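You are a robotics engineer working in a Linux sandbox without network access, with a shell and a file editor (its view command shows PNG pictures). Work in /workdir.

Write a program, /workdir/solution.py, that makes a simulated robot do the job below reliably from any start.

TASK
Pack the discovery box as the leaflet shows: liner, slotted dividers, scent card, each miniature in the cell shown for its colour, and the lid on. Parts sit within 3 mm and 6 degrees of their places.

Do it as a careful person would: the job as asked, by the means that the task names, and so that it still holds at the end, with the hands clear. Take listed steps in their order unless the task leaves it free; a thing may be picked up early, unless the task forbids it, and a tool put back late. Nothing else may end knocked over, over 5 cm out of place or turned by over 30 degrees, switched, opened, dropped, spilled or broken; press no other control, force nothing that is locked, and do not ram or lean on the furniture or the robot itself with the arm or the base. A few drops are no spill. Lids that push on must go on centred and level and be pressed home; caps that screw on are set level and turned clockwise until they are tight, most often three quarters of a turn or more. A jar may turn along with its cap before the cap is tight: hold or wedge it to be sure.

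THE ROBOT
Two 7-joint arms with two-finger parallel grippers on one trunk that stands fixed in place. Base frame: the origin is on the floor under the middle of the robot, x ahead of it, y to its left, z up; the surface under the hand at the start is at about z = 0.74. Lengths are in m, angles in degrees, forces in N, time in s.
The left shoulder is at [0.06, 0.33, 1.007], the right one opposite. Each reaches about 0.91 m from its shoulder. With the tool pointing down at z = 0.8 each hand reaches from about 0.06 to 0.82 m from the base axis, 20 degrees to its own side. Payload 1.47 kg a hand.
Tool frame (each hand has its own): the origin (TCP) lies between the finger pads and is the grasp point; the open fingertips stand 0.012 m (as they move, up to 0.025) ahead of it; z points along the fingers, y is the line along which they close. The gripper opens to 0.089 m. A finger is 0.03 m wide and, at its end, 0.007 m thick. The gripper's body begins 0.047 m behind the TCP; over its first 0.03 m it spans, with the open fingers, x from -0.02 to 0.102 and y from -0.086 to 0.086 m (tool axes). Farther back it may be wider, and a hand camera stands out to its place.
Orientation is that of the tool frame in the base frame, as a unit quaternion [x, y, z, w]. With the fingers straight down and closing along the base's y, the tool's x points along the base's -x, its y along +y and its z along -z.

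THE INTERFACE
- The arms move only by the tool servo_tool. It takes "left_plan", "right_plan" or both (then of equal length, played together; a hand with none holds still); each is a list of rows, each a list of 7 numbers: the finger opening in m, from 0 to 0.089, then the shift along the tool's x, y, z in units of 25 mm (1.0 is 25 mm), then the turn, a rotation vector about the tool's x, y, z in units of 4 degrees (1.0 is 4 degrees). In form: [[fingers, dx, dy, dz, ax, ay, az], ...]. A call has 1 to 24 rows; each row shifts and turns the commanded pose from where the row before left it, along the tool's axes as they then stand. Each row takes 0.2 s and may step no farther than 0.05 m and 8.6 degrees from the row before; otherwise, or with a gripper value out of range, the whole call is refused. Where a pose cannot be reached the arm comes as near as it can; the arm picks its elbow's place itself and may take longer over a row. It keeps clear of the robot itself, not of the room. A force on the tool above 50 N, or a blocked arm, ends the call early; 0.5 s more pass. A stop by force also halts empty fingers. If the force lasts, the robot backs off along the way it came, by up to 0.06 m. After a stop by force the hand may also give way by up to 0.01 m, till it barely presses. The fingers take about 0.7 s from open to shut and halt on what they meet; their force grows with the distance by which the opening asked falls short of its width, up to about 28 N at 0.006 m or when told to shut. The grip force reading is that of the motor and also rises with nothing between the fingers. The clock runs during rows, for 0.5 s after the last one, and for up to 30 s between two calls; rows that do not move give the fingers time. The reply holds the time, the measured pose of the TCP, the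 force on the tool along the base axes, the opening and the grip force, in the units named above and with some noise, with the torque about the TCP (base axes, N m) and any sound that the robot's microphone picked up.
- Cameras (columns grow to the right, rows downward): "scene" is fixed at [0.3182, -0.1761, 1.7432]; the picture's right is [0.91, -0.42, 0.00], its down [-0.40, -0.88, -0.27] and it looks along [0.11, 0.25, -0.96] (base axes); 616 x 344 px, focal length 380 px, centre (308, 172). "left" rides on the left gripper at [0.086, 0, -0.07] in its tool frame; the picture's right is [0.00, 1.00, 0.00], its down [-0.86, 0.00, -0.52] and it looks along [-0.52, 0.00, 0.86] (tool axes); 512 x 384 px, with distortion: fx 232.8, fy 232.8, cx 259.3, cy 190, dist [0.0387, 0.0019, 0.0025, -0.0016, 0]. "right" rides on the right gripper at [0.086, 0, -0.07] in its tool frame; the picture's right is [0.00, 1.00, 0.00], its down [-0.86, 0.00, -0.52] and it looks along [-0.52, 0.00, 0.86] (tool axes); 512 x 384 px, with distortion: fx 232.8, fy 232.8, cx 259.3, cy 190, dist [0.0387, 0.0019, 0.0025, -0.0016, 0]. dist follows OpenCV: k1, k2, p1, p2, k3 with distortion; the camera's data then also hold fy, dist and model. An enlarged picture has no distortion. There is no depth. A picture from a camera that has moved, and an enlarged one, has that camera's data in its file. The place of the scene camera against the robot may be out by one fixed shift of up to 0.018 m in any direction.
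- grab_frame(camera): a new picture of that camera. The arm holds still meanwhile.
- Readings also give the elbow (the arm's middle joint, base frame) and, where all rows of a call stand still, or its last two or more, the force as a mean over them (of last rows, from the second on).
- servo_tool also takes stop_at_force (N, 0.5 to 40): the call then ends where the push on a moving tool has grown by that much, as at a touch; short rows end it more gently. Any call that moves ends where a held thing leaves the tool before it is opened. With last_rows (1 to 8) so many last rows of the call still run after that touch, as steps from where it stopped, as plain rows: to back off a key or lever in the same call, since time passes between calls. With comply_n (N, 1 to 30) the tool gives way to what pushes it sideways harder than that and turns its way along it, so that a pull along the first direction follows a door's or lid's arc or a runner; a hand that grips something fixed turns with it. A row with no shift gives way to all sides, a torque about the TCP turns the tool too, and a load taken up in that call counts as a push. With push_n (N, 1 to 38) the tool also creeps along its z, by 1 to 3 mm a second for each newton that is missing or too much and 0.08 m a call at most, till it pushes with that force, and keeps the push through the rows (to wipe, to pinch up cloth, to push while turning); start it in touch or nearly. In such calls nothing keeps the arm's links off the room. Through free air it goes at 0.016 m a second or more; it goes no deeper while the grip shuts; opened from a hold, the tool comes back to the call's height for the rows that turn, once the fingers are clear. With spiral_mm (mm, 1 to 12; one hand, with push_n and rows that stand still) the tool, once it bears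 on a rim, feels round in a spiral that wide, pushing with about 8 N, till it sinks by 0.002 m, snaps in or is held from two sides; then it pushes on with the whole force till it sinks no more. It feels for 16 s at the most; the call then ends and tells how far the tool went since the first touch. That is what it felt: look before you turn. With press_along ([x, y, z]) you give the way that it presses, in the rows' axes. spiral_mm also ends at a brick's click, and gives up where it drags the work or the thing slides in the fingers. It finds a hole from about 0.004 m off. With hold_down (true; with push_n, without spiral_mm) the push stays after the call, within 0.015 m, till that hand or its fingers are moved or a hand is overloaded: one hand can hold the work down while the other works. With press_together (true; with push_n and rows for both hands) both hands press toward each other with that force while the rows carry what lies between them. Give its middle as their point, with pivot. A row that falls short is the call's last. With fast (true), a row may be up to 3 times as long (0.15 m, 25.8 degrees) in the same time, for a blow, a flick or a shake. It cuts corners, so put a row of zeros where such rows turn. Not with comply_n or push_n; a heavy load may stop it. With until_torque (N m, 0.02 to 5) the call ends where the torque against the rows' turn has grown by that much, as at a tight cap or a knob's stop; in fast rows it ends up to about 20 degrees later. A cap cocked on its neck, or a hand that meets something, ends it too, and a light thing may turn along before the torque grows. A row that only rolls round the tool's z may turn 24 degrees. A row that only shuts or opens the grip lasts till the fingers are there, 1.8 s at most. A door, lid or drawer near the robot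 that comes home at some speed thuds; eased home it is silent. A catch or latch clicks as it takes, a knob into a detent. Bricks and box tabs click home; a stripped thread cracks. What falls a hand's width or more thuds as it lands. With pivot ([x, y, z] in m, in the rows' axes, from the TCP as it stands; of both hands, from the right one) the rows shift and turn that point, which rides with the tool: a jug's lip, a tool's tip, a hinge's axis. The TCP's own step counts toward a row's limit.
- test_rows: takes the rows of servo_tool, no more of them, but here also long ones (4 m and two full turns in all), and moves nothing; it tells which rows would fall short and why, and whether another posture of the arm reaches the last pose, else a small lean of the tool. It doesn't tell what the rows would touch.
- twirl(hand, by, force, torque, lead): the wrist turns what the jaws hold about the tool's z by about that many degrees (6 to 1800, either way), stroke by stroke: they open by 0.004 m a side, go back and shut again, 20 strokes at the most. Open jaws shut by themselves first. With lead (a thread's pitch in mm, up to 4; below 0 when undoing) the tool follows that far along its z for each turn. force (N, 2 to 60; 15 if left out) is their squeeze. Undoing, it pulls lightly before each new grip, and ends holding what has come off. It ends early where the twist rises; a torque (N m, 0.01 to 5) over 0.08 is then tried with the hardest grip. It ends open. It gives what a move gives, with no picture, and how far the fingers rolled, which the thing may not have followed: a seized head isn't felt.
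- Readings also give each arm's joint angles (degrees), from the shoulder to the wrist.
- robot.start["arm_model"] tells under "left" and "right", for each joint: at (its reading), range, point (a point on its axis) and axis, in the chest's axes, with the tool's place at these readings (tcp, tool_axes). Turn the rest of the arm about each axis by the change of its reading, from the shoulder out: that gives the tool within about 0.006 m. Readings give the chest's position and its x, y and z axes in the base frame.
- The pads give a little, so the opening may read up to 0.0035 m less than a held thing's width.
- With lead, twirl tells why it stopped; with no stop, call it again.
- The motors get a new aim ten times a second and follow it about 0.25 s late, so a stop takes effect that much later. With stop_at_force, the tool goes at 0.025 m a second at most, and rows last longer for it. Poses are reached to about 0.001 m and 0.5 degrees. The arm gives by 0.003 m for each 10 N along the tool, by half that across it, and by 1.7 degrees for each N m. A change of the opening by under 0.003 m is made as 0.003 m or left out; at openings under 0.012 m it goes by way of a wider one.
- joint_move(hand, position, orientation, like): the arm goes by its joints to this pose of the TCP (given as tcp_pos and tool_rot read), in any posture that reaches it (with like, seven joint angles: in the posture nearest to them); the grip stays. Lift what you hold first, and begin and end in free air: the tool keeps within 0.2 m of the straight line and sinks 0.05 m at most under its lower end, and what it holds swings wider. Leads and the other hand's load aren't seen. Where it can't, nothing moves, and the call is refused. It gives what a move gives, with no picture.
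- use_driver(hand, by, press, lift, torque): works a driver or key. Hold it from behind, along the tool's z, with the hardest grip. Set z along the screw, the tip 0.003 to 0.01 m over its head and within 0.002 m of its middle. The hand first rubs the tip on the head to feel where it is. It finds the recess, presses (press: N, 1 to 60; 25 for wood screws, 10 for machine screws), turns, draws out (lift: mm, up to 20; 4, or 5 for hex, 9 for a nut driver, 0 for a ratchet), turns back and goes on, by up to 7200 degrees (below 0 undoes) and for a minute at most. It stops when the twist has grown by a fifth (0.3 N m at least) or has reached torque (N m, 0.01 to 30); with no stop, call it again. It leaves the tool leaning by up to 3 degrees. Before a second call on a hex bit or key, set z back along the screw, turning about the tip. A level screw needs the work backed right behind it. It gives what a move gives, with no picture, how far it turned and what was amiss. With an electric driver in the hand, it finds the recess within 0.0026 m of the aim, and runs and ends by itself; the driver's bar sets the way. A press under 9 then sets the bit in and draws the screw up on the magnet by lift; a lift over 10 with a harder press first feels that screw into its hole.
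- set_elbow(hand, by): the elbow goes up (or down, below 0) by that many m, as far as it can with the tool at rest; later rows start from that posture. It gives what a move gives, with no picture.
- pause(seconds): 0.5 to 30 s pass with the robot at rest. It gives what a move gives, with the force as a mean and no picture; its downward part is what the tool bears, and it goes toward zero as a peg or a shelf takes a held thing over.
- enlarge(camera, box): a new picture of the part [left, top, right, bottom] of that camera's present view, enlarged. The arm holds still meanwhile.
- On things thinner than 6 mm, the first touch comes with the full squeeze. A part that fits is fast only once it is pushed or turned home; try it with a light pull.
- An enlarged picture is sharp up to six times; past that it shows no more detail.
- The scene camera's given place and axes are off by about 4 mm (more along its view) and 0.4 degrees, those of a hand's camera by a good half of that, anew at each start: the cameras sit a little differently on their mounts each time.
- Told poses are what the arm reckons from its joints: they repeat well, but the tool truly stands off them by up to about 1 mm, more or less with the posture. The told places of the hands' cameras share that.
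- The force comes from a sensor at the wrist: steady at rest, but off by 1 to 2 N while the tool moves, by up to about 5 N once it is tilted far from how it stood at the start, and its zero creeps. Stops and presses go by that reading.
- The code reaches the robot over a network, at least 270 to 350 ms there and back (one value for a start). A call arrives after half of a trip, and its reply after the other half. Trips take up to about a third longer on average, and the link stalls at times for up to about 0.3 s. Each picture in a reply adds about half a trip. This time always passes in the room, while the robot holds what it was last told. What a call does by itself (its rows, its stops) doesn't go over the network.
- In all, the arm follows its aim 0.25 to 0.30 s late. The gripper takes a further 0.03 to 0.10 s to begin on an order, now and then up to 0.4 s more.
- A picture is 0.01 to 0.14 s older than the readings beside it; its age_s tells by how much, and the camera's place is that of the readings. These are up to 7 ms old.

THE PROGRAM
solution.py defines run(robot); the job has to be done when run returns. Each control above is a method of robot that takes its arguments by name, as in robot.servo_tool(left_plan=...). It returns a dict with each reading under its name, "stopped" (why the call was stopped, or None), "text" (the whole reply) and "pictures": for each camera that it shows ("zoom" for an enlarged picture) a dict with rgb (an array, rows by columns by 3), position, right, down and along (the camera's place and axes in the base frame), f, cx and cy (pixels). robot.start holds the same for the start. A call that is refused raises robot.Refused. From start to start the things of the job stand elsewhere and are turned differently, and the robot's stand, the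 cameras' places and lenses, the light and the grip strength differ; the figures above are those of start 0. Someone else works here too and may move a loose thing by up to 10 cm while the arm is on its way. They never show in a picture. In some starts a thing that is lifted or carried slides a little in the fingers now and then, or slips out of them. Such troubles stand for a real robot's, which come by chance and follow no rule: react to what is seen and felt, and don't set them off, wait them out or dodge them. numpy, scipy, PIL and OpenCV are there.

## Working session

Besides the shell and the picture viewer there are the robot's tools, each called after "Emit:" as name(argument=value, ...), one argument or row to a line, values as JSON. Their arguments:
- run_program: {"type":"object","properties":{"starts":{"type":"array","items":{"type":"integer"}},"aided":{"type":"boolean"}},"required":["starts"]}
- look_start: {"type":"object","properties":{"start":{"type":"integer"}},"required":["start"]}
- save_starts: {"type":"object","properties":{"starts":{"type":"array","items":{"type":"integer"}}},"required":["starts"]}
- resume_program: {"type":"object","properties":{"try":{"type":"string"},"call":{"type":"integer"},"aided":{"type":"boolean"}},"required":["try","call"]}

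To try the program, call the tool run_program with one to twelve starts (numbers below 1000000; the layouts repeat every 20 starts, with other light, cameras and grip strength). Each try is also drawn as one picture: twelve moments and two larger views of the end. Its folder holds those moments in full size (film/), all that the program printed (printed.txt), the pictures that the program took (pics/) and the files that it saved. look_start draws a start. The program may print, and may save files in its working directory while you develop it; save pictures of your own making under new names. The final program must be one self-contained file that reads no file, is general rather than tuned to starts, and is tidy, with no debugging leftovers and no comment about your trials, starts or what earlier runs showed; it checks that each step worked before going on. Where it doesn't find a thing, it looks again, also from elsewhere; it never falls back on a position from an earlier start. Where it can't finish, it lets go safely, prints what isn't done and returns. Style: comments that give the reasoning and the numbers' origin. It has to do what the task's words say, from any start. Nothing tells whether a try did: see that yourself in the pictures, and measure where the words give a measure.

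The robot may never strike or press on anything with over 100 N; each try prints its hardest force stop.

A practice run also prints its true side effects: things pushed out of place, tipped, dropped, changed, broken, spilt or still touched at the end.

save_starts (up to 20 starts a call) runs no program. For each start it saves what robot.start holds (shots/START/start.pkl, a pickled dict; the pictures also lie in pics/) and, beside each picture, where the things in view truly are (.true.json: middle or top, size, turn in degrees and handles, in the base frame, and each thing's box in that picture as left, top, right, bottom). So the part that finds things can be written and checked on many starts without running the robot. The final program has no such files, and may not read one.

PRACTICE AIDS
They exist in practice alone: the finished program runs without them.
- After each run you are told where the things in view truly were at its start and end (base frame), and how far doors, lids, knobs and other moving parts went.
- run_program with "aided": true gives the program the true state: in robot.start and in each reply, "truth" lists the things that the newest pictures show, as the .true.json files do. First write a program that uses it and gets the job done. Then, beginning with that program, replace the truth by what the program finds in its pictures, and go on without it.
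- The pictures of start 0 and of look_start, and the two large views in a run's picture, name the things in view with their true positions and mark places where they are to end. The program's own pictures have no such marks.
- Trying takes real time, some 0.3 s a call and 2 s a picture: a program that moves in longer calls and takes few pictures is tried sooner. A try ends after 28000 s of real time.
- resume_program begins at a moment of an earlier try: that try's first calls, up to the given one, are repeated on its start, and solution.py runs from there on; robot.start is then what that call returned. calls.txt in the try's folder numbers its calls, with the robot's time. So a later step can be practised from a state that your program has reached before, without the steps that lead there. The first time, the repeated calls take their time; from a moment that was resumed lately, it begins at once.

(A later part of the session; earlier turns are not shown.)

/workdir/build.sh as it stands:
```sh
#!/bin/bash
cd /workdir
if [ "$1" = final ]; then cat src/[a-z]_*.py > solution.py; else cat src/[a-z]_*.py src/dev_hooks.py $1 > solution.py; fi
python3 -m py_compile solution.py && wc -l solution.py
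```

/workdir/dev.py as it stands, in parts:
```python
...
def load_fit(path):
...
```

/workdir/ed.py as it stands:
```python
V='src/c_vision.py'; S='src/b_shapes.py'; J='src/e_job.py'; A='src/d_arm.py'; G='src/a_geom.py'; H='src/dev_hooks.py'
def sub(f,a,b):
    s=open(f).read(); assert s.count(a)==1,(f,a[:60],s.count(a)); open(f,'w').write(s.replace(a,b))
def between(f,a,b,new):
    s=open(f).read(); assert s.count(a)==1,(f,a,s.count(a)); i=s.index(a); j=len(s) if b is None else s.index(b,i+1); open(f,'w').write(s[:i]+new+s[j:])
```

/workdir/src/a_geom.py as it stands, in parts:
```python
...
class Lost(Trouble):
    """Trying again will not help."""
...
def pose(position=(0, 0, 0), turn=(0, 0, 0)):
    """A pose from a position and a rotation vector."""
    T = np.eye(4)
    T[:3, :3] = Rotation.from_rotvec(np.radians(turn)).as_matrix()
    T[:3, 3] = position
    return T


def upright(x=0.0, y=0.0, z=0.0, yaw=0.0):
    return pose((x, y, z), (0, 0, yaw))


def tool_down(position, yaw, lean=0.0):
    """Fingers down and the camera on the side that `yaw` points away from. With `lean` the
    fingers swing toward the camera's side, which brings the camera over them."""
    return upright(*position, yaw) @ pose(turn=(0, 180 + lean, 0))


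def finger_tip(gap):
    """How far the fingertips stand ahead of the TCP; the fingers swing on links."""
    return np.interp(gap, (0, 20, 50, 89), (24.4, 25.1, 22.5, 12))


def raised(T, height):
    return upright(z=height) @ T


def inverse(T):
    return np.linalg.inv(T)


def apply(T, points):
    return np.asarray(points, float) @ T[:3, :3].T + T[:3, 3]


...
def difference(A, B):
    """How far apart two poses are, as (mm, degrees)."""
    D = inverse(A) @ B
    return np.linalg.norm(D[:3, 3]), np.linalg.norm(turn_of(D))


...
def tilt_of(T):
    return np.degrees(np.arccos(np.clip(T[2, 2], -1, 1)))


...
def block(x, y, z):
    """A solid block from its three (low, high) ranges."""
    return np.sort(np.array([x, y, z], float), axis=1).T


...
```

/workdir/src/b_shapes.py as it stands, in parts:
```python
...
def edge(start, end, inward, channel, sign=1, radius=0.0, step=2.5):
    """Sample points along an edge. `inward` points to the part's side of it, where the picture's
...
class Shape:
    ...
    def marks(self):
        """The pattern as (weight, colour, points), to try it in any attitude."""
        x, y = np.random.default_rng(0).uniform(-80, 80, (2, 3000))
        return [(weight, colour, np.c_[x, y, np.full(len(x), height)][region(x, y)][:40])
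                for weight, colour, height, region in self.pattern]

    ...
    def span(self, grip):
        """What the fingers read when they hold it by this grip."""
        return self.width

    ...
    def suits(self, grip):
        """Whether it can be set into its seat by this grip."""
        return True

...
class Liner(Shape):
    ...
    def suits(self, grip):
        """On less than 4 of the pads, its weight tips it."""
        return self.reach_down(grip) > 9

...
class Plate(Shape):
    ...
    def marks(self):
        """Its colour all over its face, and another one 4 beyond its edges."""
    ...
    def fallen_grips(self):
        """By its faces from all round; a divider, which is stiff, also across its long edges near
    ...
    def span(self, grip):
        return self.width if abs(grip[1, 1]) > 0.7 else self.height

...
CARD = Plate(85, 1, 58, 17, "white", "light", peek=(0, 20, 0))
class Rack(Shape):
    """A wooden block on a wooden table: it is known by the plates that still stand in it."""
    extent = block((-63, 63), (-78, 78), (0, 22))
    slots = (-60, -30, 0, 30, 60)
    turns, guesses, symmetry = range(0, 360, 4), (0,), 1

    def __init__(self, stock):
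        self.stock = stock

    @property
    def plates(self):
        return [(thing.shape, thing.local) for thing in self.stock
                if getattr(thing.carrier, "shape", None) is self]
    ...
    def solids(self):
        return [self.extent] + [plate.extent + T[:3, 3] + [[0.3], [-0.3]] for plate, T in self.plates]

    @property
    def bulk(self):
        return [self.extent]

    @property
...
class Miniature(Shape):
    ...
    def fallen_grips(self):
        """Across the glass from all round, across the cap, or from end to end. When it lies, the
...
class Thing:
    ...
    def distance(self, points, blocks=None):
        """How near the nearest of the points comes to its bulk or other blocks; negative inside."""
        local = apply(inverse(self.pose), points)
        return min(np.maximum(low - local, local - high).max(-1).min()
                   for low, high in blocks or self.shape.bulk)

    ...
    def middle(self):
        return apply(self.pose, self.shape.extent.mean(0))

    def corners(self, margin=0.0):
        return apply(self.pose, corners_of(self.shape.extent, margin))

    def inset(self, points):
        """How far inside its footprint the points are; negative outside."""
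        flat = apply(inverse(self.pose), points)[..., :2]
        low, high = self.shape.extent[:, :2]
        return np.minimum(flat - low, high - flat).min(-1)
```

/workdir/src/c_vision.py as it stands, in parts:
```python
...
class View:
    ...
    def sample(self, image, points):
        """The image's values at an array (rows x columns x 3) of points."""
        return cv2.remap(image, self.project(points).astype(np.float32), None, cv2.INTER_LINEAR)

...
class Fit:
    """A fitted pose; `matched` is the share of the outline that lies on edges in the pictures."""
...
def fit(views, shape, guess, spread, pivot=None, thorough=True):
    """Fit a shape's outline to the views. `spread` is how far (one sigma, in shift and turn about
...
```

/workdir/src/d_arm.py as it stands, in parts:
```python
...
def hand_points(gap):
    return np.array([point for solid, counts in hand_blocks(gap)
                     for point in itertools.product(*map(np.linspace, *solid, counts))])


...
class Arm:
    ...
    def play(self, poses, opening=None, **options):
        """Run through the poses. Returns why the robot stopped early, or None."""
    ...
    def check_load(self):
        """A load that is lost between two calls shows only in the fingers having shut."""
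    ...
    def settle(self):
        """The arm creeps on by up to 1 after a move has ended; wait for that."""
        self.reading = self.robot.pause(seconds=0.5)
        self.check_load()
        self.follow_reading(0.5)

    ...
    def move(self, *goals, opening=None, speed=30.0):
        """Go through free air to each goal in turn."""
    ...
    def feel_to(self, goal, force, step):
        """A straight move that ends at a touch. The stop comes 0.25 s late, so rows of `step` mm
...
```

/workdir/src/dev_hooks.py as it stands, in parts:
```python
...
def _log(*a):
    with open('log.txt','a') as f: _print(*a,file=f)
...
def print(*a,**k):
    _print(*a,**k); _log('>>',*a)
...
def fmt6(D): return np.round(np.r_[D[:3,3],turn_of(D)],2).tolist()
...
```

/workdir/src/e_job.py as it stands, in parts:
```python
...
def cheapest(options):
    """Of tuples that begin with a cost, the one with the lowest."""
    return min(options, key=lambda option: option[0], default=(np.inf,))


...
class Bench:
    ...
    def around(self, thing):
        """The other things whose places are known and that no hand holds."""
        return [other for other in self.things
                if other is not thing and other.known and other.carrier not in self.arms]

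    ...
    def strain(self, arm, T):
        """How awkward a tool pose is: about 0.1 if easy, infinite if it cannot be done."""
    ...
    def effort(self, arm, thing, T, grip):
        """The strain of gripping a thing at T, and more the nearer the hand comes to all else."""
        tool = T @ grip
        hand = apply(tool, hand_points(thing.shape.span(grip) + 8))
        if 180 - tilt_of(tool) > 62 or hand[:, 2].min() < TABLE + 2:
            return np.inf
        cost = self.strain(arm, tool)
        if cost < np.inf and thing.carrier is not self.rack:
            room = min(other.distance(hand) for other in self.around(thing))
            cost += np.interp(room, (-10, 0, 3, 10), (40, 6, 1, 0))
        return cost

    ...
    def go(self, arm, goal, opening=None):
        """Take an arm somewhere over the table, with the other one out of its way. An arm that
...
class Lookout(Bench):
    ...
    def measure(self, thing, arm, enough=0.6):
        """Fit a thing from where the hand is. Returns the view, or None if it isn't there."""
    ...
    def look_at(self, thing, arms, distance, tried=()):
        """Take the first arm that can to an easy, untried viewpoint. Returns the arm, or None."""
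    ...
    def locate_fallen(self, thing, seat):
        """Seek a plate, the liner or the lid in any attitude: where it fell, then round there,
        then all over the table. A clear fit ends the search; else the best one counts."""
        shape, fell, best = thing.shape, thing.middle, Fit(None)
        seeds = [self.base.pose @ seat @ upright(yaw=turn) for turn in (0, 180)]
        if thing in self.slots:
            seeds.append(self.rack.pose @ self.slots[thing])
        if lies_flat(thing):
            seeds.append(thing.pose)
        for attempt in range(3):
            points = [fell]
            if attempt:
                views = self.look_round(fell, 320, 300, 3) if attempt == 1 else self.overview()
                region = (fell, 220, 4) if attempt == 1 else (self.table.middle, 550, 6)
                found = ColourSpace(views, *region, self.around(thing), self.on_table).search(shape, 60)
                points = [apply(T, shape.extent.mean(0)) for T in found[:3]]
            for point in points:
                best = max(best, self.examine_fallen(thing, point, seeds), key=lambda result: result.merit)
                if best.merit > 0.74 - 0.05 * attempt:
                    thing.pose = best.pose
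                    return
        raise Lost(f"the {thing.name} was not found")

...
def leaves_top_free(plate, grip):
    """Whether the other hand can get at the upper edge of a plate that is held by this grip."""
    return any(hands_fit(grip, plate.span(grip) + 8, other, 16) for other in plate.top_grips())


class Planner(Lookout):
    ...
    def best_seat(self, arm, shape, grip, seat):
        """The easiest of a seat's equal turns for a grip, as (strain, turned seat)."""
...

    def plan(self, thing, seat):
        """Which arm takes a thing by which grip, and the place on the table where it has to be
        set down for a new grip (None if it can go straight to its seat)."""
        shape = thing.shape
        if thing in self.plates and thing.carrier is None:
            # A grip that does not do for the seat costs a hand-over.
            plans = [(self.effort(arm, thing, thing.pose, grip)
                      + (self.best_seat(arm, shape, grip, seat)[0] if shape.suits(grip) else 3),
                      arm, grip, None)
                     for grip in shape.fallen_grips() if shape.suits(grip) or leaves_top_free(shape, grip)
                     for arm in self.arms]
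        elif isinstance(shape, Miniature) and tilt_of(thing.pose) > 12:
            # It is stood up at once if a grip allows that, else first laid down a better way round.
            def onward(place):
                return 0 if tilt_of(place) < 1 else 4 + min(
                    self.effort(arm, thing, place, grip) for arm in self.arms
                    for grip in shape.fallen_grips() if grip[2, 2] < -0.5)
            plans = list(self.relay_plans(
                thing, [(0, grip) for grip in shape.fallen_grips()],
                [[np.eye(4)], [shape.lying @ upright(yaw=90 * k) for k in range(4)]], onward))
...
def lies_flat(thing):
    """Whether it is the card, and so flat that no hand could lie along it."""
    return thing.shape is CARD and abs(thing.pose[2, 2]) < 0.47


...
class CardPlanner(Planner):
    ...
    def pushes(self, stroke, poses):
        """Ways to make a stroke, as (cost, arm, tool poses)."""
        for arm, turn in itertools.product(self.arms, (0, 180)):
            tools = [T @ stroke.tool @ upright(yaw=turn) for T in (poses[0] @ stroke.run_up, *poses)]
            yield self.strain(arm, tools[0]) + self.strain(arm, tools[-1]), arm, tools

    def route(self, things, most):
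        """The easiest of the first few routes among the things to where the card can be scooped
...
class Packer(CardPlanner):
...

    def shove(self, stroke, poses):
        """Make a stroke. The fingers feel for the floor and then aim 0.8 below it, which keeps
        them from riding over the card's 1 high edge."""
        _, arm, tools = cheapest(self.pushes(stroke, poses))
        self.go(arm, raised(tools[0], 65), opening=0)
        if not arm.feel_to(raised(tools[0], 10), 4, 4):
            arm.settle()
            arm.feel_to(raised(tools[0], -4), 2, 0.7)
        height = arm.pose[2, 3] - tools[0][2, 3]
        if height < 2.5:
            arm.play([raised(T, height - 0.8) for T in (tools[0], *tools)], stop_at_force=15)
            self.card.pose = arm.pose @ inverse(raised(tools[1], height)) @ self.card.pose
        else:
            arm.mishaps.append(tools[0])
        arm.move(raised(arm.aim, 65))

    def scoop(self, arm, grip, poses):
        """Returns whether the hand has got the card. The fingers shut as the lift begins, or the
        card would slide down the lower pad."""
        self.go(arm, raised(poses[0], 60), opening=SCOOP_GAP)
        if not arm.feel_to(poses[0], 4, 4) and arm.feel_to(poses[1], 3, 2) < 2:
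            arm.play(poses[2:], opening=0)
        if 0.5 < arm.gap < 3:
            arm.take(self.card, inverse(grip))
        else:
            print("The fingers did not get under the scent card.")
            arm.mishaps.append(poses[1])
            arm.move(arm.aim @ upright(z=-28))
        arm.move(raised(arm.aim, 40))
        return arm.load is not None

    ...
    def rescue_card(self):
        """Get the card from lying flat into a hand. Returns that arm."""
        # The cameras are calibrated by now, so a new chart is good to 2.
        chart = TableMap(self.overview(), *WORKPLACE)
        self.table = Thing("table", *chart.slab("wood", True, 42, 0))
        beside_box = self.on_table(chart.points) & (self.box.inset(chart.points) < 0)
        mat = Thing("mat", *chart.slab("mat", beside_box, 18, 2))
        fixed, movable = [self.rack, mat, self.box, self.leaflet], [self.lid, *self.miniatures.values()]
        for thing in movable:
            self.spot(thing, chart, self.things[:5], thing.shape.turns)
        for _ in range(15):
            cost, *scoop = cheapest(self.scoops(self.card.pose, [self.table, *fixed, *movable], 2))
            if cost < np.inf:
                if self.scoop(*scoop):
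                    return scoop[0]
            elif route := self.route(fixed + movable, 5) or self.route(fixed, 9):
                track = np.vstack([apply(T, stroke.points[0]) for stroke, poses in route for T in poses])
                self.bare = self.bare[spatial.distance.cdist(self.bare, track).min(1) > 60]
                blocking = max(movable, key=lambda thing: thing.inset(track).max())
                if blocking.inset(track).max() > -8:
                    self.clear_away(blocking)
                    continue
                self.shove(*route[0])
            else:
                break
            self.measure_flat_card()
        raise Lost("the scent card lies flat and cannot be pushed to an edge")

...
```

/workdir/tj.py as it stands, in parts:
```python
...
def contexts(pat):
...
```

Emit:
resume_program(
  try="048_start1005",
  call=101,
  aided=true,
)

```text
start 1005: the program ran to its end; ended at 366 s after 29 calls; force stops 0; side effects: none; picture: runs/050_start1005/film.png
truly, at the start (base frame, m): discovery box middle [0.58, 0.019, 0.757], turned 0.0 degrees; grooved liner middle [0.629, 0.227, 0.761], turned 48.0 degrees; black divider middle [0.364, 0.312, 0.77], turned -99.0 degrees; yellow divider middle [0.424, 0.302, 0.77], turned -99.0 degrees; black divider middle [0.394, 0.307, 0.77], turned -99.0 degrees; yellow divider middle [0.453, 0.298, 0.77], turned -99.0 degrees; scent card middle [0.483, 0.293, 0.773], turned -99.0 degrees; red miniature middle [0.643, -0.112, 0.768], turned 61.0 degrees; orange miniature middle [0.575, -0.302, 0.768], turned 151.0 degrees; yellow miniature middle [0.374, 0.0, 0.768], turned 83.0 degrees; green miniature middle [0.708, 0.087, 0.768], turned -135.0 degrees; teal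 miniature middle [0.509, -0.202, 0.768], turned 170.0 degrees; blue miniature middle [0.567, -0.359, 0.768], turned 44.0 degrees; purple miniature middle [0.503, 0.146, 0.77], turned -46.0 degrees; pink miniature middle [0.388, -0.062, 0.768], turned 5.0 degrees; white miniature middle [0.484, -0.03, 0.77], turned 8.0 degrees
truly, at the end (base frame, m): discovery box middle [0.58, 0.019, 0.757], turned 0.0 degrees; grooved liner middle [0.58, 0.019, 0.766], turned 0.0 degrees; black divider middle [0.369, 0.318, 0.763], turned -100.0 degrees; yellow divider middle [0.416, 0.302, 0.77], turned -100.0 degrees; black divider middle [0.387, 0.309, 0.77], turned -100.0 degrees; yellow divider middle [0.446, 0.297, 0.77], turned -100.0 degrees; scent card middle [0.475, 0.291, 0.773], turned -100.0 degrees; red miniature middle [0.643, -0.112, 0.768], turned 61.0 degrees; orange miniature middle [0.575, -0.302, 0.768], turned 151.0 degrees; yellow miniature middle [0.374, 0.0, 0.768], turned 83.0 degrees; green miniature middle [0.708, 0.087, 0.768], turned -135.0 degrees; teal miniature middle [0.509, -0.202, 0.768], turned 170.0 degrees; blue miniature middle [0.567, -0.359, 0.768], turned 44.0 degrees; purple miniature middle [0.503, 0.146, 0.77], turned -46.0 degrees; pink miniature middle [0.388, -0.062, 0.768], turned 5.0 degrees; white miniature middle [0.484, -0.03, 0.77], turned 8.0 degrees
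  div [0.367, 0.317, 0.763] -100.0 90
None
pos1.5 4.221373138616486 [-0.1  2.5  6.5] [362.6 292.2 788.4 yaw 170.0 tilt 0.3]
  div [0.366, 0.309, 0.763] -100.0 90
None
push3 4.104296740410783 [-0.2 -0.1  3.2] [370.1 333.7 788.5 yaw 170.1 tilt 0.2]
  div [0.368, 0.316, 0.763] -100.0 90
None
push6 4.098000024085137 [-0.5  1.9  4.4] [363.4 291.5 788.3 yaw 170.0 tilt 0.2]
  div [0.366, 0.308, 0.763] -100.0 90
None
pos3 4.000014165031696 [-1.9 -3.7  9.1] [371.0 331.5 788.2 yaw 169.7 tilt 0.3]
TRUE [('black divider', [0.369, 0.318, 0.763], -100.0, 90), ('black divider', [0.387, 0.309, 0.77], -100.0, 3)]
```

```bash
cd /workdir && grep -B14 "divider slipped" runs/046_start910/log.txt | cut -c1-190 | head -16; cd runs/046_start910/fits && python3 - <<'E'
import cv2,numpy as np
ims=[cv2.imread(f'{n}_Plate.jpg') for n in ('027','031','034')]
w=max(i.shape[1] for i in ims)
im=np.vstack([cv2.copyMakeBorder(i,0,0,0,w-i.shape[1],0) for i in ims]); print(im.shape)
cv2.imwrite('/workdir/v/a.png',cv2.resize(im,None,fx=1500/w,fy=1500/w,interpolation=cv2.INTER_AREA))
E
```

```text
   fit024 Liner m=0.96 n=92 [512.9 -89.4 745.7 yaw -4.9 tilt 0.1] d=[0.55, 0.13, -0.23, 0.01, 0.0, -0.05] 
press left first yellow divider  c144 j=[9, 49, 47, 82, -38, 66, -32] [529.5 -90.3 836.8 yaw 85.2 tilt 0.3]
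   feel l 835>800 short=4.9 err=[0.2, 0.4, 4.9] dF=[0.0, -0.5, 0.7] dQ=[-0.01, 0.02, 0.0] gap=0.0 c147
pack second yellow divider  c148
locate rack  c148
   spot Rack  0.94 [464.5 133.0 740.0 yaw -76.3 tilt 0.0]
   fit025 Rack m=0.99 n=189 [466.9 128.0 742.8 yaw -76.4 tilt 0.5] d=[5.48, 1.17, 1.82, 0.14, -0.5, -0.07] 
   fit026 Plate m=1.00 n=92 [495.9 135.2 754.9 yaw -76.4 tilt 0.5] d=[-0.04, -0.09, -0.01, -0.13, -0.03, -0.06] 
   plan left span 2 tool [495.8 135.6 798.3 yaw 103.6 tilt 0.5] effort 0.1 place None 0s
pick left second yellow divider  c150 j=[-20, 9, 48, 120, -8, 54, 3] [490.4 114.4 905.3 yaw 149.9 tilt 0.3]
   feel l 834>798 short=0.0 err=[0.7, -0.7, 0.3] dF=[0.1, 0.0, -0.1] dQ=[-0.01, -0.0, -0.01] gap=10.3 c152
   feel l 798>818 short=0.0 err=[-0.1, -0.2, 0.1] dF=[0.2, 0.0, -0.4] dQ=[-0.02, 0.01, 0.02] gap=1.9 c154
locate liner  c154
   STOP c155 stopped in row 5 (left hand): the held thing left the tool; the commanded pose is now the measured one [0.4952, 0.1364, 0.9059] [0.3293, -0.4001, 1.0592] 0.0 0.0888
>> Trouble: the second yellow divider slipped out of the fingers.
--
(1152, 1536, 3)
```

View /workdir/v/a.png

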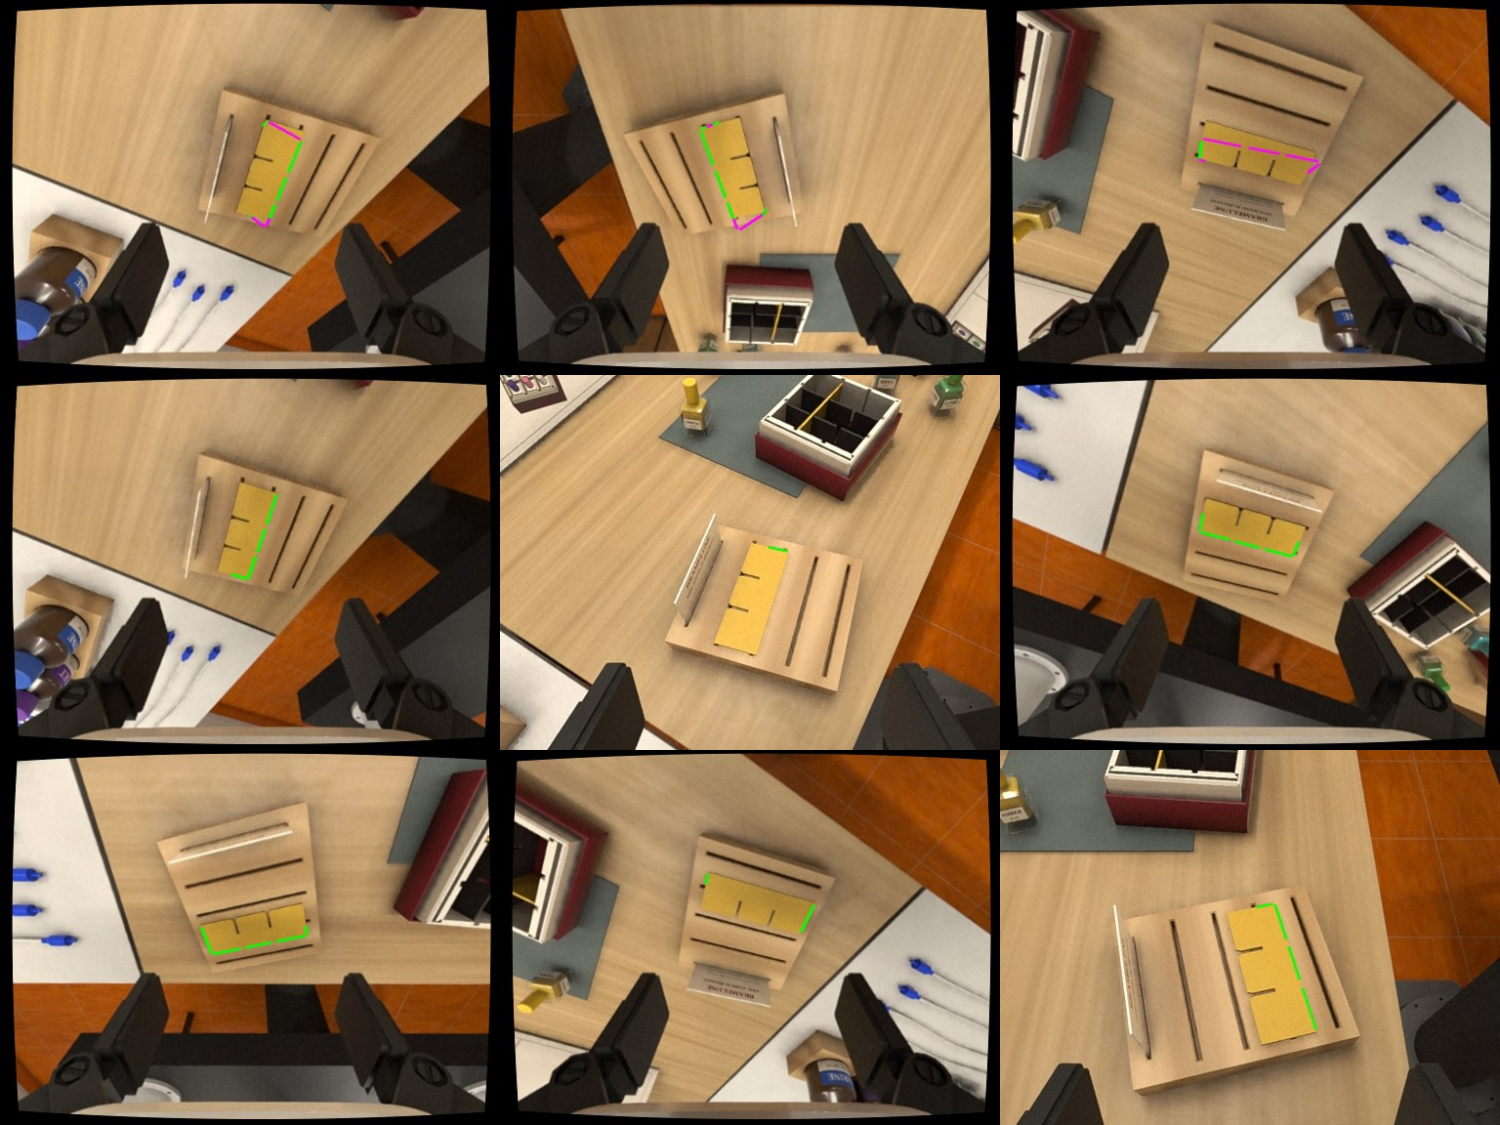

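```bash
cd /workdir && cp -r src old/src_048 && python3 - <<'E'
from ed import *
# rack: lower top for hiding and for room
sub(S,'''    extent = block((-63, 63), (-78, 78), (0, 22))
    slots =''','''    extent = block((-63, 63), (-78, 78), (0, 22))
    bulk = [block((-63, 63), (-78, 78), (0, 19))]  # its height is known to 3, and a plate may lie on it
    slots =''')
sub(S,'''        return [self.extent] + [plate.extent + T[:3, 3] + [[0.3], [-0.3]] for plate, T in self.plates]

    @property
    def bulk(self):
        return [self.extent]
''','''        return self.bulk + [plate.extent + T[:3, 3] + [[0.3], [-0.3]] for plate, T in self.plates]
''')
sub(J,'''        tool = T @ grip
        hand = apply(tool, hand_points(thing.shape.span(grip) + 8))
''','''        tool, width = T @ grip, thing.shape.span(grip)
        hand = apply(tool, np.vstack([hand_points(width + 8), hand_points(width)]))
''')
sub(J,'''    def plan(self, thing, seat):
''','''    def fallen_plans(self, plate, T, seat):
        """Ways to take up a plate that has fallen to T, as (cost, arm, grip). A grip that does not
        do for the seat costs a hand-over."""
        shape = plate.shape
        return [(self.effort(arm, plate, T, grip)
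                 + (self.best_seat(arm, shape, grip, seat)[0] if shape.suits(grip) else 3), arm, grip)
                for grip in shape.fallen_grips() if shape.suits(grip) or leaves_top_free(shape, grip)
                for arm in self.arms]

    def shifts(self, divider, seat):
        """Ways to push a fallen divider 40 along its length, as (cost, arm, tool poses). That
        brings one end clear of a neighbour that leaves the fingers no room. The fingers start 3
        behind its other end and on the same floor."""
        T, others, half = divider.pose, self.around(divider), divider.shape.length / 2
        floor = self.rack if self.rack.inset(divider.middle) > 0 else self.table
        for heading in np.degrees(np.arctan2(T[1, 0], T[0, 0])) + np.array([0, 180]):
            frame = upright(*divider.middle[:2], divider.corners()[:, 2].min(), heading)
            end = frame @ upright(40) @ inverse(frame) @ T
            face = apply(end, divider.shape.marks[0][2])
            if (abs(T[2, 0]) > 0.2 or floor.inset(apply(frame, [(-half - 6, 0, 0), (half, 0, 0)])).min() < 0
                    or min(other.distance(face) for other in others) < -1.5):
                continue
            onward = 1 + cheapest(self.fallen_plans(divider, end, seat))[0]
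            for aside, turn, arm in itertools.product((0, -7, 7), (90, 270), self.arms):
                tools = [frame @ tool_down((way - half - 7.5, aside, finger_tip(0)), turn)
                         for way in (-3, *range(0, 41, 5))]
                hand = np.vstack([apply(raised(tool, 8), hand_points(0)) for tool in tools])
                room = min(other.distance(hand) for other in others)
                if room > 3:
                    yield onward + 3 / room + max(self.strain(arm, tools[k]) for k in (0, -1)), arm, tools

    def plan(self, thing, seat):
''')
between(J,'''            # A grip that does not do for the seat costs a hand-over.
''','''        elif isinstance(shape, Miniature) and tilt_of''','''            plans = [(*plan, None) for plan in self.fallen_plans(thing, thing.pose, seat)]
''')
between(J,'    def shove(self, stroke, poses):','    def scoop(','''    def shove(self, plate, arm, tools):
        """Push a fallen plate with shut fingers, which meet it at the second of the tool poses. They
        feel for the floor and then aim 0.8 below it, which keeps them from riding over its edge."""
        self.go(arm, raised(tools[0], 65), opening=0)
        if not arm.feel_to(raised(tools[0], 10), 4, 4):
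            arm.settle()
            arm.feel_to(raised(tools[0], -5), 2, 0.7)
        height = arm.pose[2, 3] - tools[0][2, 3]
        if -4 < height < 2.5:
            arm.play([raised(T, height - 0.8) for T in (tools[0], *tools)], stop_at_force=15)
            plate.pose = arm.pose @ inverse(raised(tools[1], height)) @ plate.pose
        else:
            arm.mishaps.append(tools[0])
        arm.move(raised(arm.aim, 65))

''')
sub(J,'''                self.shove(*route[0])
''','''                self.shove(self.card, *cheapest(self.pushes(*route[0]))[1:])
''')
sub(J,'''            if lies_flat(thing):
                return self.rescue_card()
''','''            if lies_flat(thing):
                return self.rescue_card()
            if thing.shape.slotted and thing.carrier is None:
                cost, *shift = cheapest(self.shifts(thing, seat))
                if cost < cheapest(self.fallen_plans(thing, thing.pose, seat))[0]:
                    self.shove(thing, *shift)
                    continue
''')
sub(J,'''        shape, fell, best = thing.shape, thing.middle, Fit(None)
        seeds =''','''        shape, fell, best = thing.shape, thing.middle, Fit(None)
        if self.rack.inset(fell) > -30 and self.rack.shape.plates:  # the rack is light and shifts easily
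            if arm := self.look_at(self.rack, self.arms, 250):
                self.measure(self.rack, arm, 0.72)
        seeds =''')
E
cat > to.py <<'E'
# effect of the lower rack solid on the rack's own fits and on fallen plates
from tj import *
C=[c for c in contexts('runs/048*') if c[1]=='Rack']
random.seed(1); out=[]
for c in random.sample(C,25):
    d=load_fit(c[5]); r=fit(d['views'],d['shape'],d['result'],d['shape'].spread,thorough=False)
    out.append((c[3],r.matched,*difference(r.pose,d['result'])))
print(np.round(out,2))
E
python3 to.py
```

```text
[[0.99 0.99 0.15 0.14]
 [0.98 0.98 0.06 0.02]
 [0.98 0.98 0.05 0.06]
 [1.   0.99 0.18 0.06]
 [1.   0.98 0.12 0.07]
 [0.99 0.98 0.04 0.05]
 [1.   0.99 0.04 0.02]
 [0.98 0.97 0.09 0.03]
 [0.99 0.98 0.2  0.15]
 [0.98 1.   0.16 0.12]
 [1.   0.99 0.03 0.04]
 [1.   0.99 0.08 0.06]
 [1.   0.99 0.17 0.11]
 [0.99 0.99 0.11 0.06]
 [1.   0.99 0.03 0.02]
 [0.97 0.98 0.08 0.05]
 [0.99 0.99 0.19 0.09]
 [1.   0.98 0.06 0.06]
 [0.98 0.98 0.21 0.12]
 [1.   0.99 0.07 0.05]
 [0.98 0.98 0.04 0.04]
 [0.97 0.96 0.17 0.11]
 [0.98 0.98 0.06 0.04]
 [1.   1.   0.18 0.16]
 [0.99 0.99 0.04 0.04]]
```

```bash
cd /workdir && cat > drop5.py <<'E'


# ======================= practice: drop dividers on the rack
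_D={'done':set()}
_insert=Packer.insert
def insert(self,arm,seat):
    th=arm.load; rng=_D.setdefault('rng',np.random.default_rng(int(abs(self.box.pose[0,3])*1000)))
    if th.name not in _D['done'] and th.shape.slotted:
        _D['done'].add(th.name)
        side=np.sign(self.rack.pose[:3,1]@arm.pose[:3,1])
        T=pose(apply(self.rack.pose,(rng.uniform(-8,8),rng.uniform(-4,12),rng.uniform(25,70)))-self.rack.pose[:3,3])@arm.aim
        T=T@pose(turn=(side*rng.uniform(-8,25),0,rng.uniform(-5,5)))
        arm.move(raised(arm.aim,25),T); w=arm.gap; arm.load=None
        try: arm.grip(w+20); arm.move(raised(arm.aim,30)); arm.grip(0)
        finally: arm.load=th
        _log(f'DROP {th.name}')
        arm.check_load()
    return _insert(self,arm,seat)
Packer.insert=insert
_pack=Packer.pack
def pack(self,thing,seat):
    if thing.shape is CARD: raise Lost('end of practice')
    return _pack(self,thing,seat)
Packer.pack=pack
_ef=Packer.examine_fallen
def examine_fallen(self,thing,*a):
    r=_ef(self,thing,*a)
    _log('   TRUE',[(t['centre'],t['yaw'],t['tilt']) for t in _TRUTH[0] or [] if t['name'].split()[-2:]==thing.name.split()[-2:]])
    return r
Packer.examine_fallen=examine_fallen
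_sh=Packer.shifts
def shifts(self,d,seat):
    r=list(_sh(self,d,seat)); _log(f'   shifts {len(r)} best {cheapest(r)[0]:.1f} direct {cheapest(self.fallen_plans(d,d.pose,seat))[0]:.1f} in rack {fmt6(inverse(self.rack.pose)@pose(d.middle))[:3]} tilt {tilt_of(d.pose):.0f}'); return r
Packer.shifts=shifts
E
./build.sh drop5.py
```

```text
2644 solution.py
```

Emit:
run_program(
  starts=[1005,910,1002,1008],
  aided=true,
)

```text
start 1005: the program ran to its end; ended at 1106 s after 360 calls; force stops 0; side effects: none; picture: runs/051_start1005/film.png
truly, at the start (base frame, m): discovery box middle [0.58, 0.019, 0.757], turned 0.0 degrees; grooved liner middle [0.629, 0.227, 0.761], turned 48.0 degrees; black divider middle [0.364, 0.312, 0.77], turned -99.0 degrees; yellow divider middle [0.424, 0.302, 0.77], turned -99.0 degrees; black divider middle [0.394, 0.307, 0.77], turned -99.0 degrees; yellow divider middle [0.453, 0.298, 0.77], turned -99.0 degrees; scent card middle [0.483, 0.293, 0.773], turned -99.0 degrees; red miniature middle [0.643, -0.112, 0.768], turned 61.0 degrees; orange miniature middle [0.575, -0.302, 0.768], turned 151.0 degrees; yellow miniature middle [0.374, 0.0, 0.768], turned 83.0 degrees; green miniature middle [0.708, 0.087, 0.768], turned -135.0 degrees; teal miniature middle [0.509, -0.202, 0.768], turned 170.0 degrees; blue miniature middle [0.567, -0.359, 0.768], turned 44.0 degrees; purple miniature middle [0.503, 0.146, 0.77], turned -46.0 degrees; pink miniature middle [0.388, -0.062, 0.768], turned 5.0 degrees; white miniature middle [0.484, -0.03, 0.77], turned 8.0 degrees
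truly, at the end (base frame, m): discovery box middle [0.58, 0.019, 0.757], turned 0.0 degrees; grooved liner middle [0.58, 0.018, 0.766], turned 0.0 degrees; black divider middle [0.58, 0.032, 0.764], turned 0.0 degrees; yellow divider middle [0.398, 0.346, 0.763], turned -95.0 degrees; black divider middle [0.58, -0.001, 0.764], turned -180.0 degrees; yellow divider middle [0.419, 0.325, 0.77], turned -96.0 degrees; scent card middle [0.448, 0.322, 0.773], turned -96.0 degrees; red miniature middle [0.643, -0.112, 0.768], turned 61.0 degrees; orange miniature middle [0.575, -0.302, 0.768], turned 151.0 degrees; yellow miniature middle [0.374, 0.0, 0.768], turned 83.0 degrees; green miniature middle [0.708, 0.087, 0.768], turned -135.0 degrees; teal miniature middle [0.509, -0.202, 0.768], turned 170.0 degrees; blue miniature middle [0.567, -0.359, 0.768], turned 44.0 degrees; purple miniature middle [0.503, 0.146, 0.77], turned -46.0 degrees; pink miniature middle [0.388, -0.062, 0.768], turned 5.0 degrees; white miniature middle [0.484, -0.03, 0.77], turned 8.0 degrees
Trouble: the first black divider slipped out of the fingers.
Trouble: the second black divider slipped out of the fingers.
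Trouble: the fingers met something above the second black divider.
Trouble: the first yellow divider slipped out of the fingers.
Trouble: the first yellow divider slipped out of the fingers.
Trouble: the fingers met something above the first yellow divider.
Trouble: the fingers missed the first yellow divider.
Trouble: the fingers met something above the first yellow divider.
Trouble: the fingers met something above the first yellow divider.
Trouble: the fingers met something above the first yellow divider.
Trouble: the fingers missed the first yellow divider.
Not done: the first yellow divider could not be packed. Not packed: first yellow divider, second yellow divider, scent card, red miniature, orange miniature, yellow miniature, green miniature, teal miniature, blue miniature, purple miniature, pink miniature, white miniature, lid.

start 910: the program ran to its end; ended at 1558 s after 489 calls; force stops 0; side effects: none; picture: runs/051_start910/film.png
truly, at the start (base frame, m): discovery box middle [0.512, -0.085, 0.757], turned 175.0 degrees; grooved liner middle [0.647, 0.151, 0.76], turned -83.0 degrees; black divider middle [0.408, 0.115, 0.77], turned -76.0 degrees; yellow divider middle [0.467, 0.129, 0.77], turned -76.0 degrees; black divider middle [0.437, 0.122, 0.77], turned -76.0 degrees; yellow divider middle [0.496, 0.136, 0.77], turned -76.0 degrees; scent card middle [0.525, 0.143, 0.773], turned -76.0 degrees; red miniature middle [0.671, -0.259, 0.768], turned -121.0 degrees; orange miniature middle [0.826, -0.417, 0.768], turned -124.0 degrees; yellow miniature middle [0.659, -0.035, 0.77], turned -72.0 degrees; green miniature middle [0.417, -0.219, 0.768], turned 129.0 degrees; teal miniature middle [0.495, -0.219,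 0.768], turned 113.0 degrees; blue miniature middle [0.77, -0.14, 0.768], turned -170.0 degrees; purple miniature middle [0.643, -0.489, 0.768], turned 138.0 degrees; pink miniature middle [0.709, -0.151, 0.769], turned -108.0 degrees; white miniature middle [0.774, -0.333, 0.768], turned 170.0 degrees
truly, at the end (base frame, m): discovery box middle [0.512, -0.085, 0.757], turned 175.0 degrees; grooved liner middle [0.512, -0.086, 0.766], turned -4.0 degrees; black divider middle [0.513, -0.073, 0.764], turned 176.0 degrees; yellow divider middle [0.462, 0.121, 0.763], turned -69.0 degrees; black divider middle [0.51, -0.105, 0.764], turned -4.0 degrees; yellow divider middle [0.492, 0.127, 0.77], turned -70.0 degrees; scent card middle [0.521, 0.138, 0.773], turned -70.0 degrees; red miniature middle [0.671, -0.259, 0.768], turned -121.0 degrees; orange miniature middle [0.826, -0.417, 0.768], turned -124.0 degrees; yellow miniature middle [0.659, -0.035, 0.77], turned -72.0 degrees; green miniature middle [0.417, -0.219, 0.768], turned 129.0 degrees; teal miniature middle [0.495, -0.219, 0.768], turned 113.0 degrees; blue miniature middle [0.77, -0.14, 0.768], turned -170.0 degrees; purple miniature middle [0.643, -0.489, 0.768], turned 138.0 degrees; pink miniature middle [0.709, -0.151, 0.769], turned -108.0 degrees; white miniature middle [0.774, -0.333, 0.768], turned 170.0 degrees
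Trouble: the first black divider slipped out of the fingers.
Trouble: the fingers missed the first black divider.
Trouble: the fingers missed the first black divider.
Trouble: the second black divider slipped out of the fingers.
Trouble: the first yellow divider slipped out of the fingers.
Trouble: the first yellow divider gives no grip that suits its seat.
Trouble: the fingers met something above the first yellow divider.
Trouble: the fingers met something above the first yellow divider.
Trouble: the fingers missed the first yellow divider.
Trouble: the first yellow divider slipped out of the fingers.
Trouble: the fingers met something above the first yellow divider.
Trouble: the fingers met something above the first yellow divider.
Not done: the first yellow divider could not be packed. Not packed: first yellow divider, second yellow divider, scent card, red miniature, orange miniature, yellow miniature, green miniature, teal miniature, blue miniature, purple miniature, pink miniature, white miniature, lid.

start 1002: the program ran to its end; ended at 726 s after 207 calls; force stops 0; side effects: set lower on the floor; picture: runs/051_start1002/film.png
truly, at the start (base frame, m): discovery box middle [0.672, 0.069, 0.757], turned -47.0 degrees; grooved liner middle [0.681, 0.295, 0.76], turned 178.0 degrees; black divider middle [0.387, 0.3, 0.77], turned -94.0 degrees; yellow divider middle [0.447, 0.297, 0.77], turned -94.0 degrees; black divider middle [0.417, 0.299, 0.77], turned -94.0 degrees; yellow divider middle [0.477, 0.295, 0.77], turned -94.0 degrees; scent card middle [0.507, 0.293, 0.773], turned -94.0 degrees; red miniature middle [0.881, -0.165, 0.768], turned -71.0 degrees; orange miniature middle [0.403, -0.234, 0.768], turned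 -30.0 degrees; yellow miniature middle [0.462, -0.003, 0.768], turned -49.0 degrees; green miniature middle [0.678, -0.338, 0.768], turned 115.0 degrees; teal miniature middle [0.456, -0.142, 0.768], turned -1.0 degrees; blue miniature middle [0.576, -0.358, 0.768], turned 50.0 degrees; purple miniature middle [0.648, -0.136, 0.768], turned -104.0 degrees; pink miniature middle [0.403, -0.122, 0.768], turned -165.0 degrees; white miniature middle [0.563, -0.265, 0.768], turned -18.0 degrees
truly, at the end (base frame, m): discovery box middle [0.672, 0.07, 0.757], turned -46.0 degrees; grooved liner middle [0.672, 0.07, 0.766], turned 133.0 degrees; black divider middle [0.203, 0.248, 0.001], turned 59.0 degrees; yellow divider middle [0.447, 0.297, 0.77], turned -93.0 degrees; black divider middle [0.417, 0.298, 0.77], turned -93.0 degrees; yellow divider middle [0.477, 0.295, 0.77], turned -93.0 degrees; scent card middle [0.507, 0.293, 0.773], turned -93.0 degrees; red miniature middle [0.881, -0.165, 0.768], turned -71.0 degrees; orange miniature middle [0.403, -0.234, 0.768], turned -30.0 degrees; yellow miniature middle [0.462, -0.003, 0.768], turned -49.0 degrees; green miniature middle [0.678, -0.338, 0.768], turned 115.0 degrees; teal miniature middle [0.456, -0.142, 0.768], turned -1.0 degrees; blue miniature middle [0.576, -0.358, 0.768], turned 50.0 degrees; purple miniature middle [0.648, -0.136, 0.768], turned -104.0 degrees; pink miniature middle [0.403, -0.122, 0.768], turned -165.0 degrees; white miniature middle [0.563, -0.265, 0.768], turned -18.0 degrees
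Trouble: the first black divider slipped out of the fingers.
Trouble: the fingers met something above the first black divider.
Not done: the first black divider was not found. Not packed: first black divider, second black divider, first yellow divider, second yellow divider, scent card, red miniature, orange miniature, yellow miniature, green miniature, teal miniature, blue miniature, purple miniature, pink miniature, white miniature, lid.

start 1008: the program ran to its end; ended at 849 s after 248 calls; force stops 0; side effects: none; picture: runs/051_start1008/film.png
truly, at the start (base frame, m): discovery box middle [0.609, 0.033, 0.757], turned 144.0 degrees; grooved liner middle [0.59, 0.209, 0.76], turned 151.0 degrees; black divider middle [0.336, 0.203, 0.77], turned -93.0 degrees; yellow divider middle [0.396, 0.2, 0.77], turned -93.0 degrees; black divider middle [0.366, 0.202, 0.77], turned -93.0 degrees; yellow divider middle [0.426, 0.198, 0.77], turned -93.0 degrees; scent card middle [0.456, 0.197, 0.773], turned -93.0 degrees; red miniature middle [0.599, -0.225, 0.768], turned 83.0 degrees; orange miniature middle [0.613, -0.145, 0.77], turned 7.0 degrees; yellow miniature middle [0.382, -0.171, 0.768], turned 147.0 degrees; green miniature middle [0.342, -0.007, 0.768], turned 33.0 degrees; teal miniature middle [0.646, -0.333, 0.768], turned 27.0 degrees; blue miniature middle [0.522, -0.182, 0.768], turned 41.0 degrees; purple miniature middle [0.488, 0.036, 0.77], turned 26.0 degrees; pink miniature middle [0.467, -0.075, 0.77], turned 120.0 degrees; white miniature middle [0.568, -0.345, 0.768], turned -71.0 degrees
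truly, at the end (base frame, m): discovery box middle [0.609, 0.032, 0.757], turned 144.0 degrees; grooved liner middle [0.61, 0.031, 0.766], turned -36.0 degrees; black divider middle [0.348, 0.167, 0.763], turned -86.0 degrees; yellow divider middle [0.403, 0.189, 0.77], turned -86.0 degrees; black divider middle [0.373, 0.187, 0.77], turned -87.0 degrees; yellow divider middle [0.433, 0.191, 0.77], turned -86.0 degrees; scent card middle [0.463, 0.193, 0.773], turned -86.0 degrees; red miniature middle [0.599, -0.225, 0.768], turned 83.0 degrees; orange miniature middle [0.613, -0.145, 0.77], turned 7.0 degrees; yellow miniature middle [0.382, -0.171, 0.768], turned 147.0 degrees; green miniature middle [0.342, -0.007, 0.768], turned 33.0 degrees; teal miniature middle [0.646, -0.333, 0.768], turned 27.0 degrees; blue miniature middle [0.522, -0.182, 0.768], turned 41.0 degrees; purple miniature middle [0.488, 0.036, 0.77], turned 26.0 degrees; pink miniature middle [0.467, -0.075, 0.77], turned 120.0 degrees; white miniature middle [0.568, -0.345, 0.768], turned -71.0 degrees
Trouble: the fingers missed the liner.
Trouble: the first black divider slipped out of the fingers.
Trouble: the fingers met something above the first black divider.
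Trouble: the fingers met something above the first black divider.
Trouble: the fingers met something above the first black divider.
Trouble: the fingers met something above the first black divider.
Trouble: the fingers met something above the first black divider.
Trouble: the fingers met something above the first black divider.
Trouble: the fingers met something above the first black divider.
Not done: the first black divider could not be packed. Not packed: first black divider, second black divider, first yellow divider, second yellow divider, scent card, red miniature, orange miniature, yellow miniature, green miniature, teal miniature, blue miniature, purple miniature, pink miniature, white miniature, lid.
```

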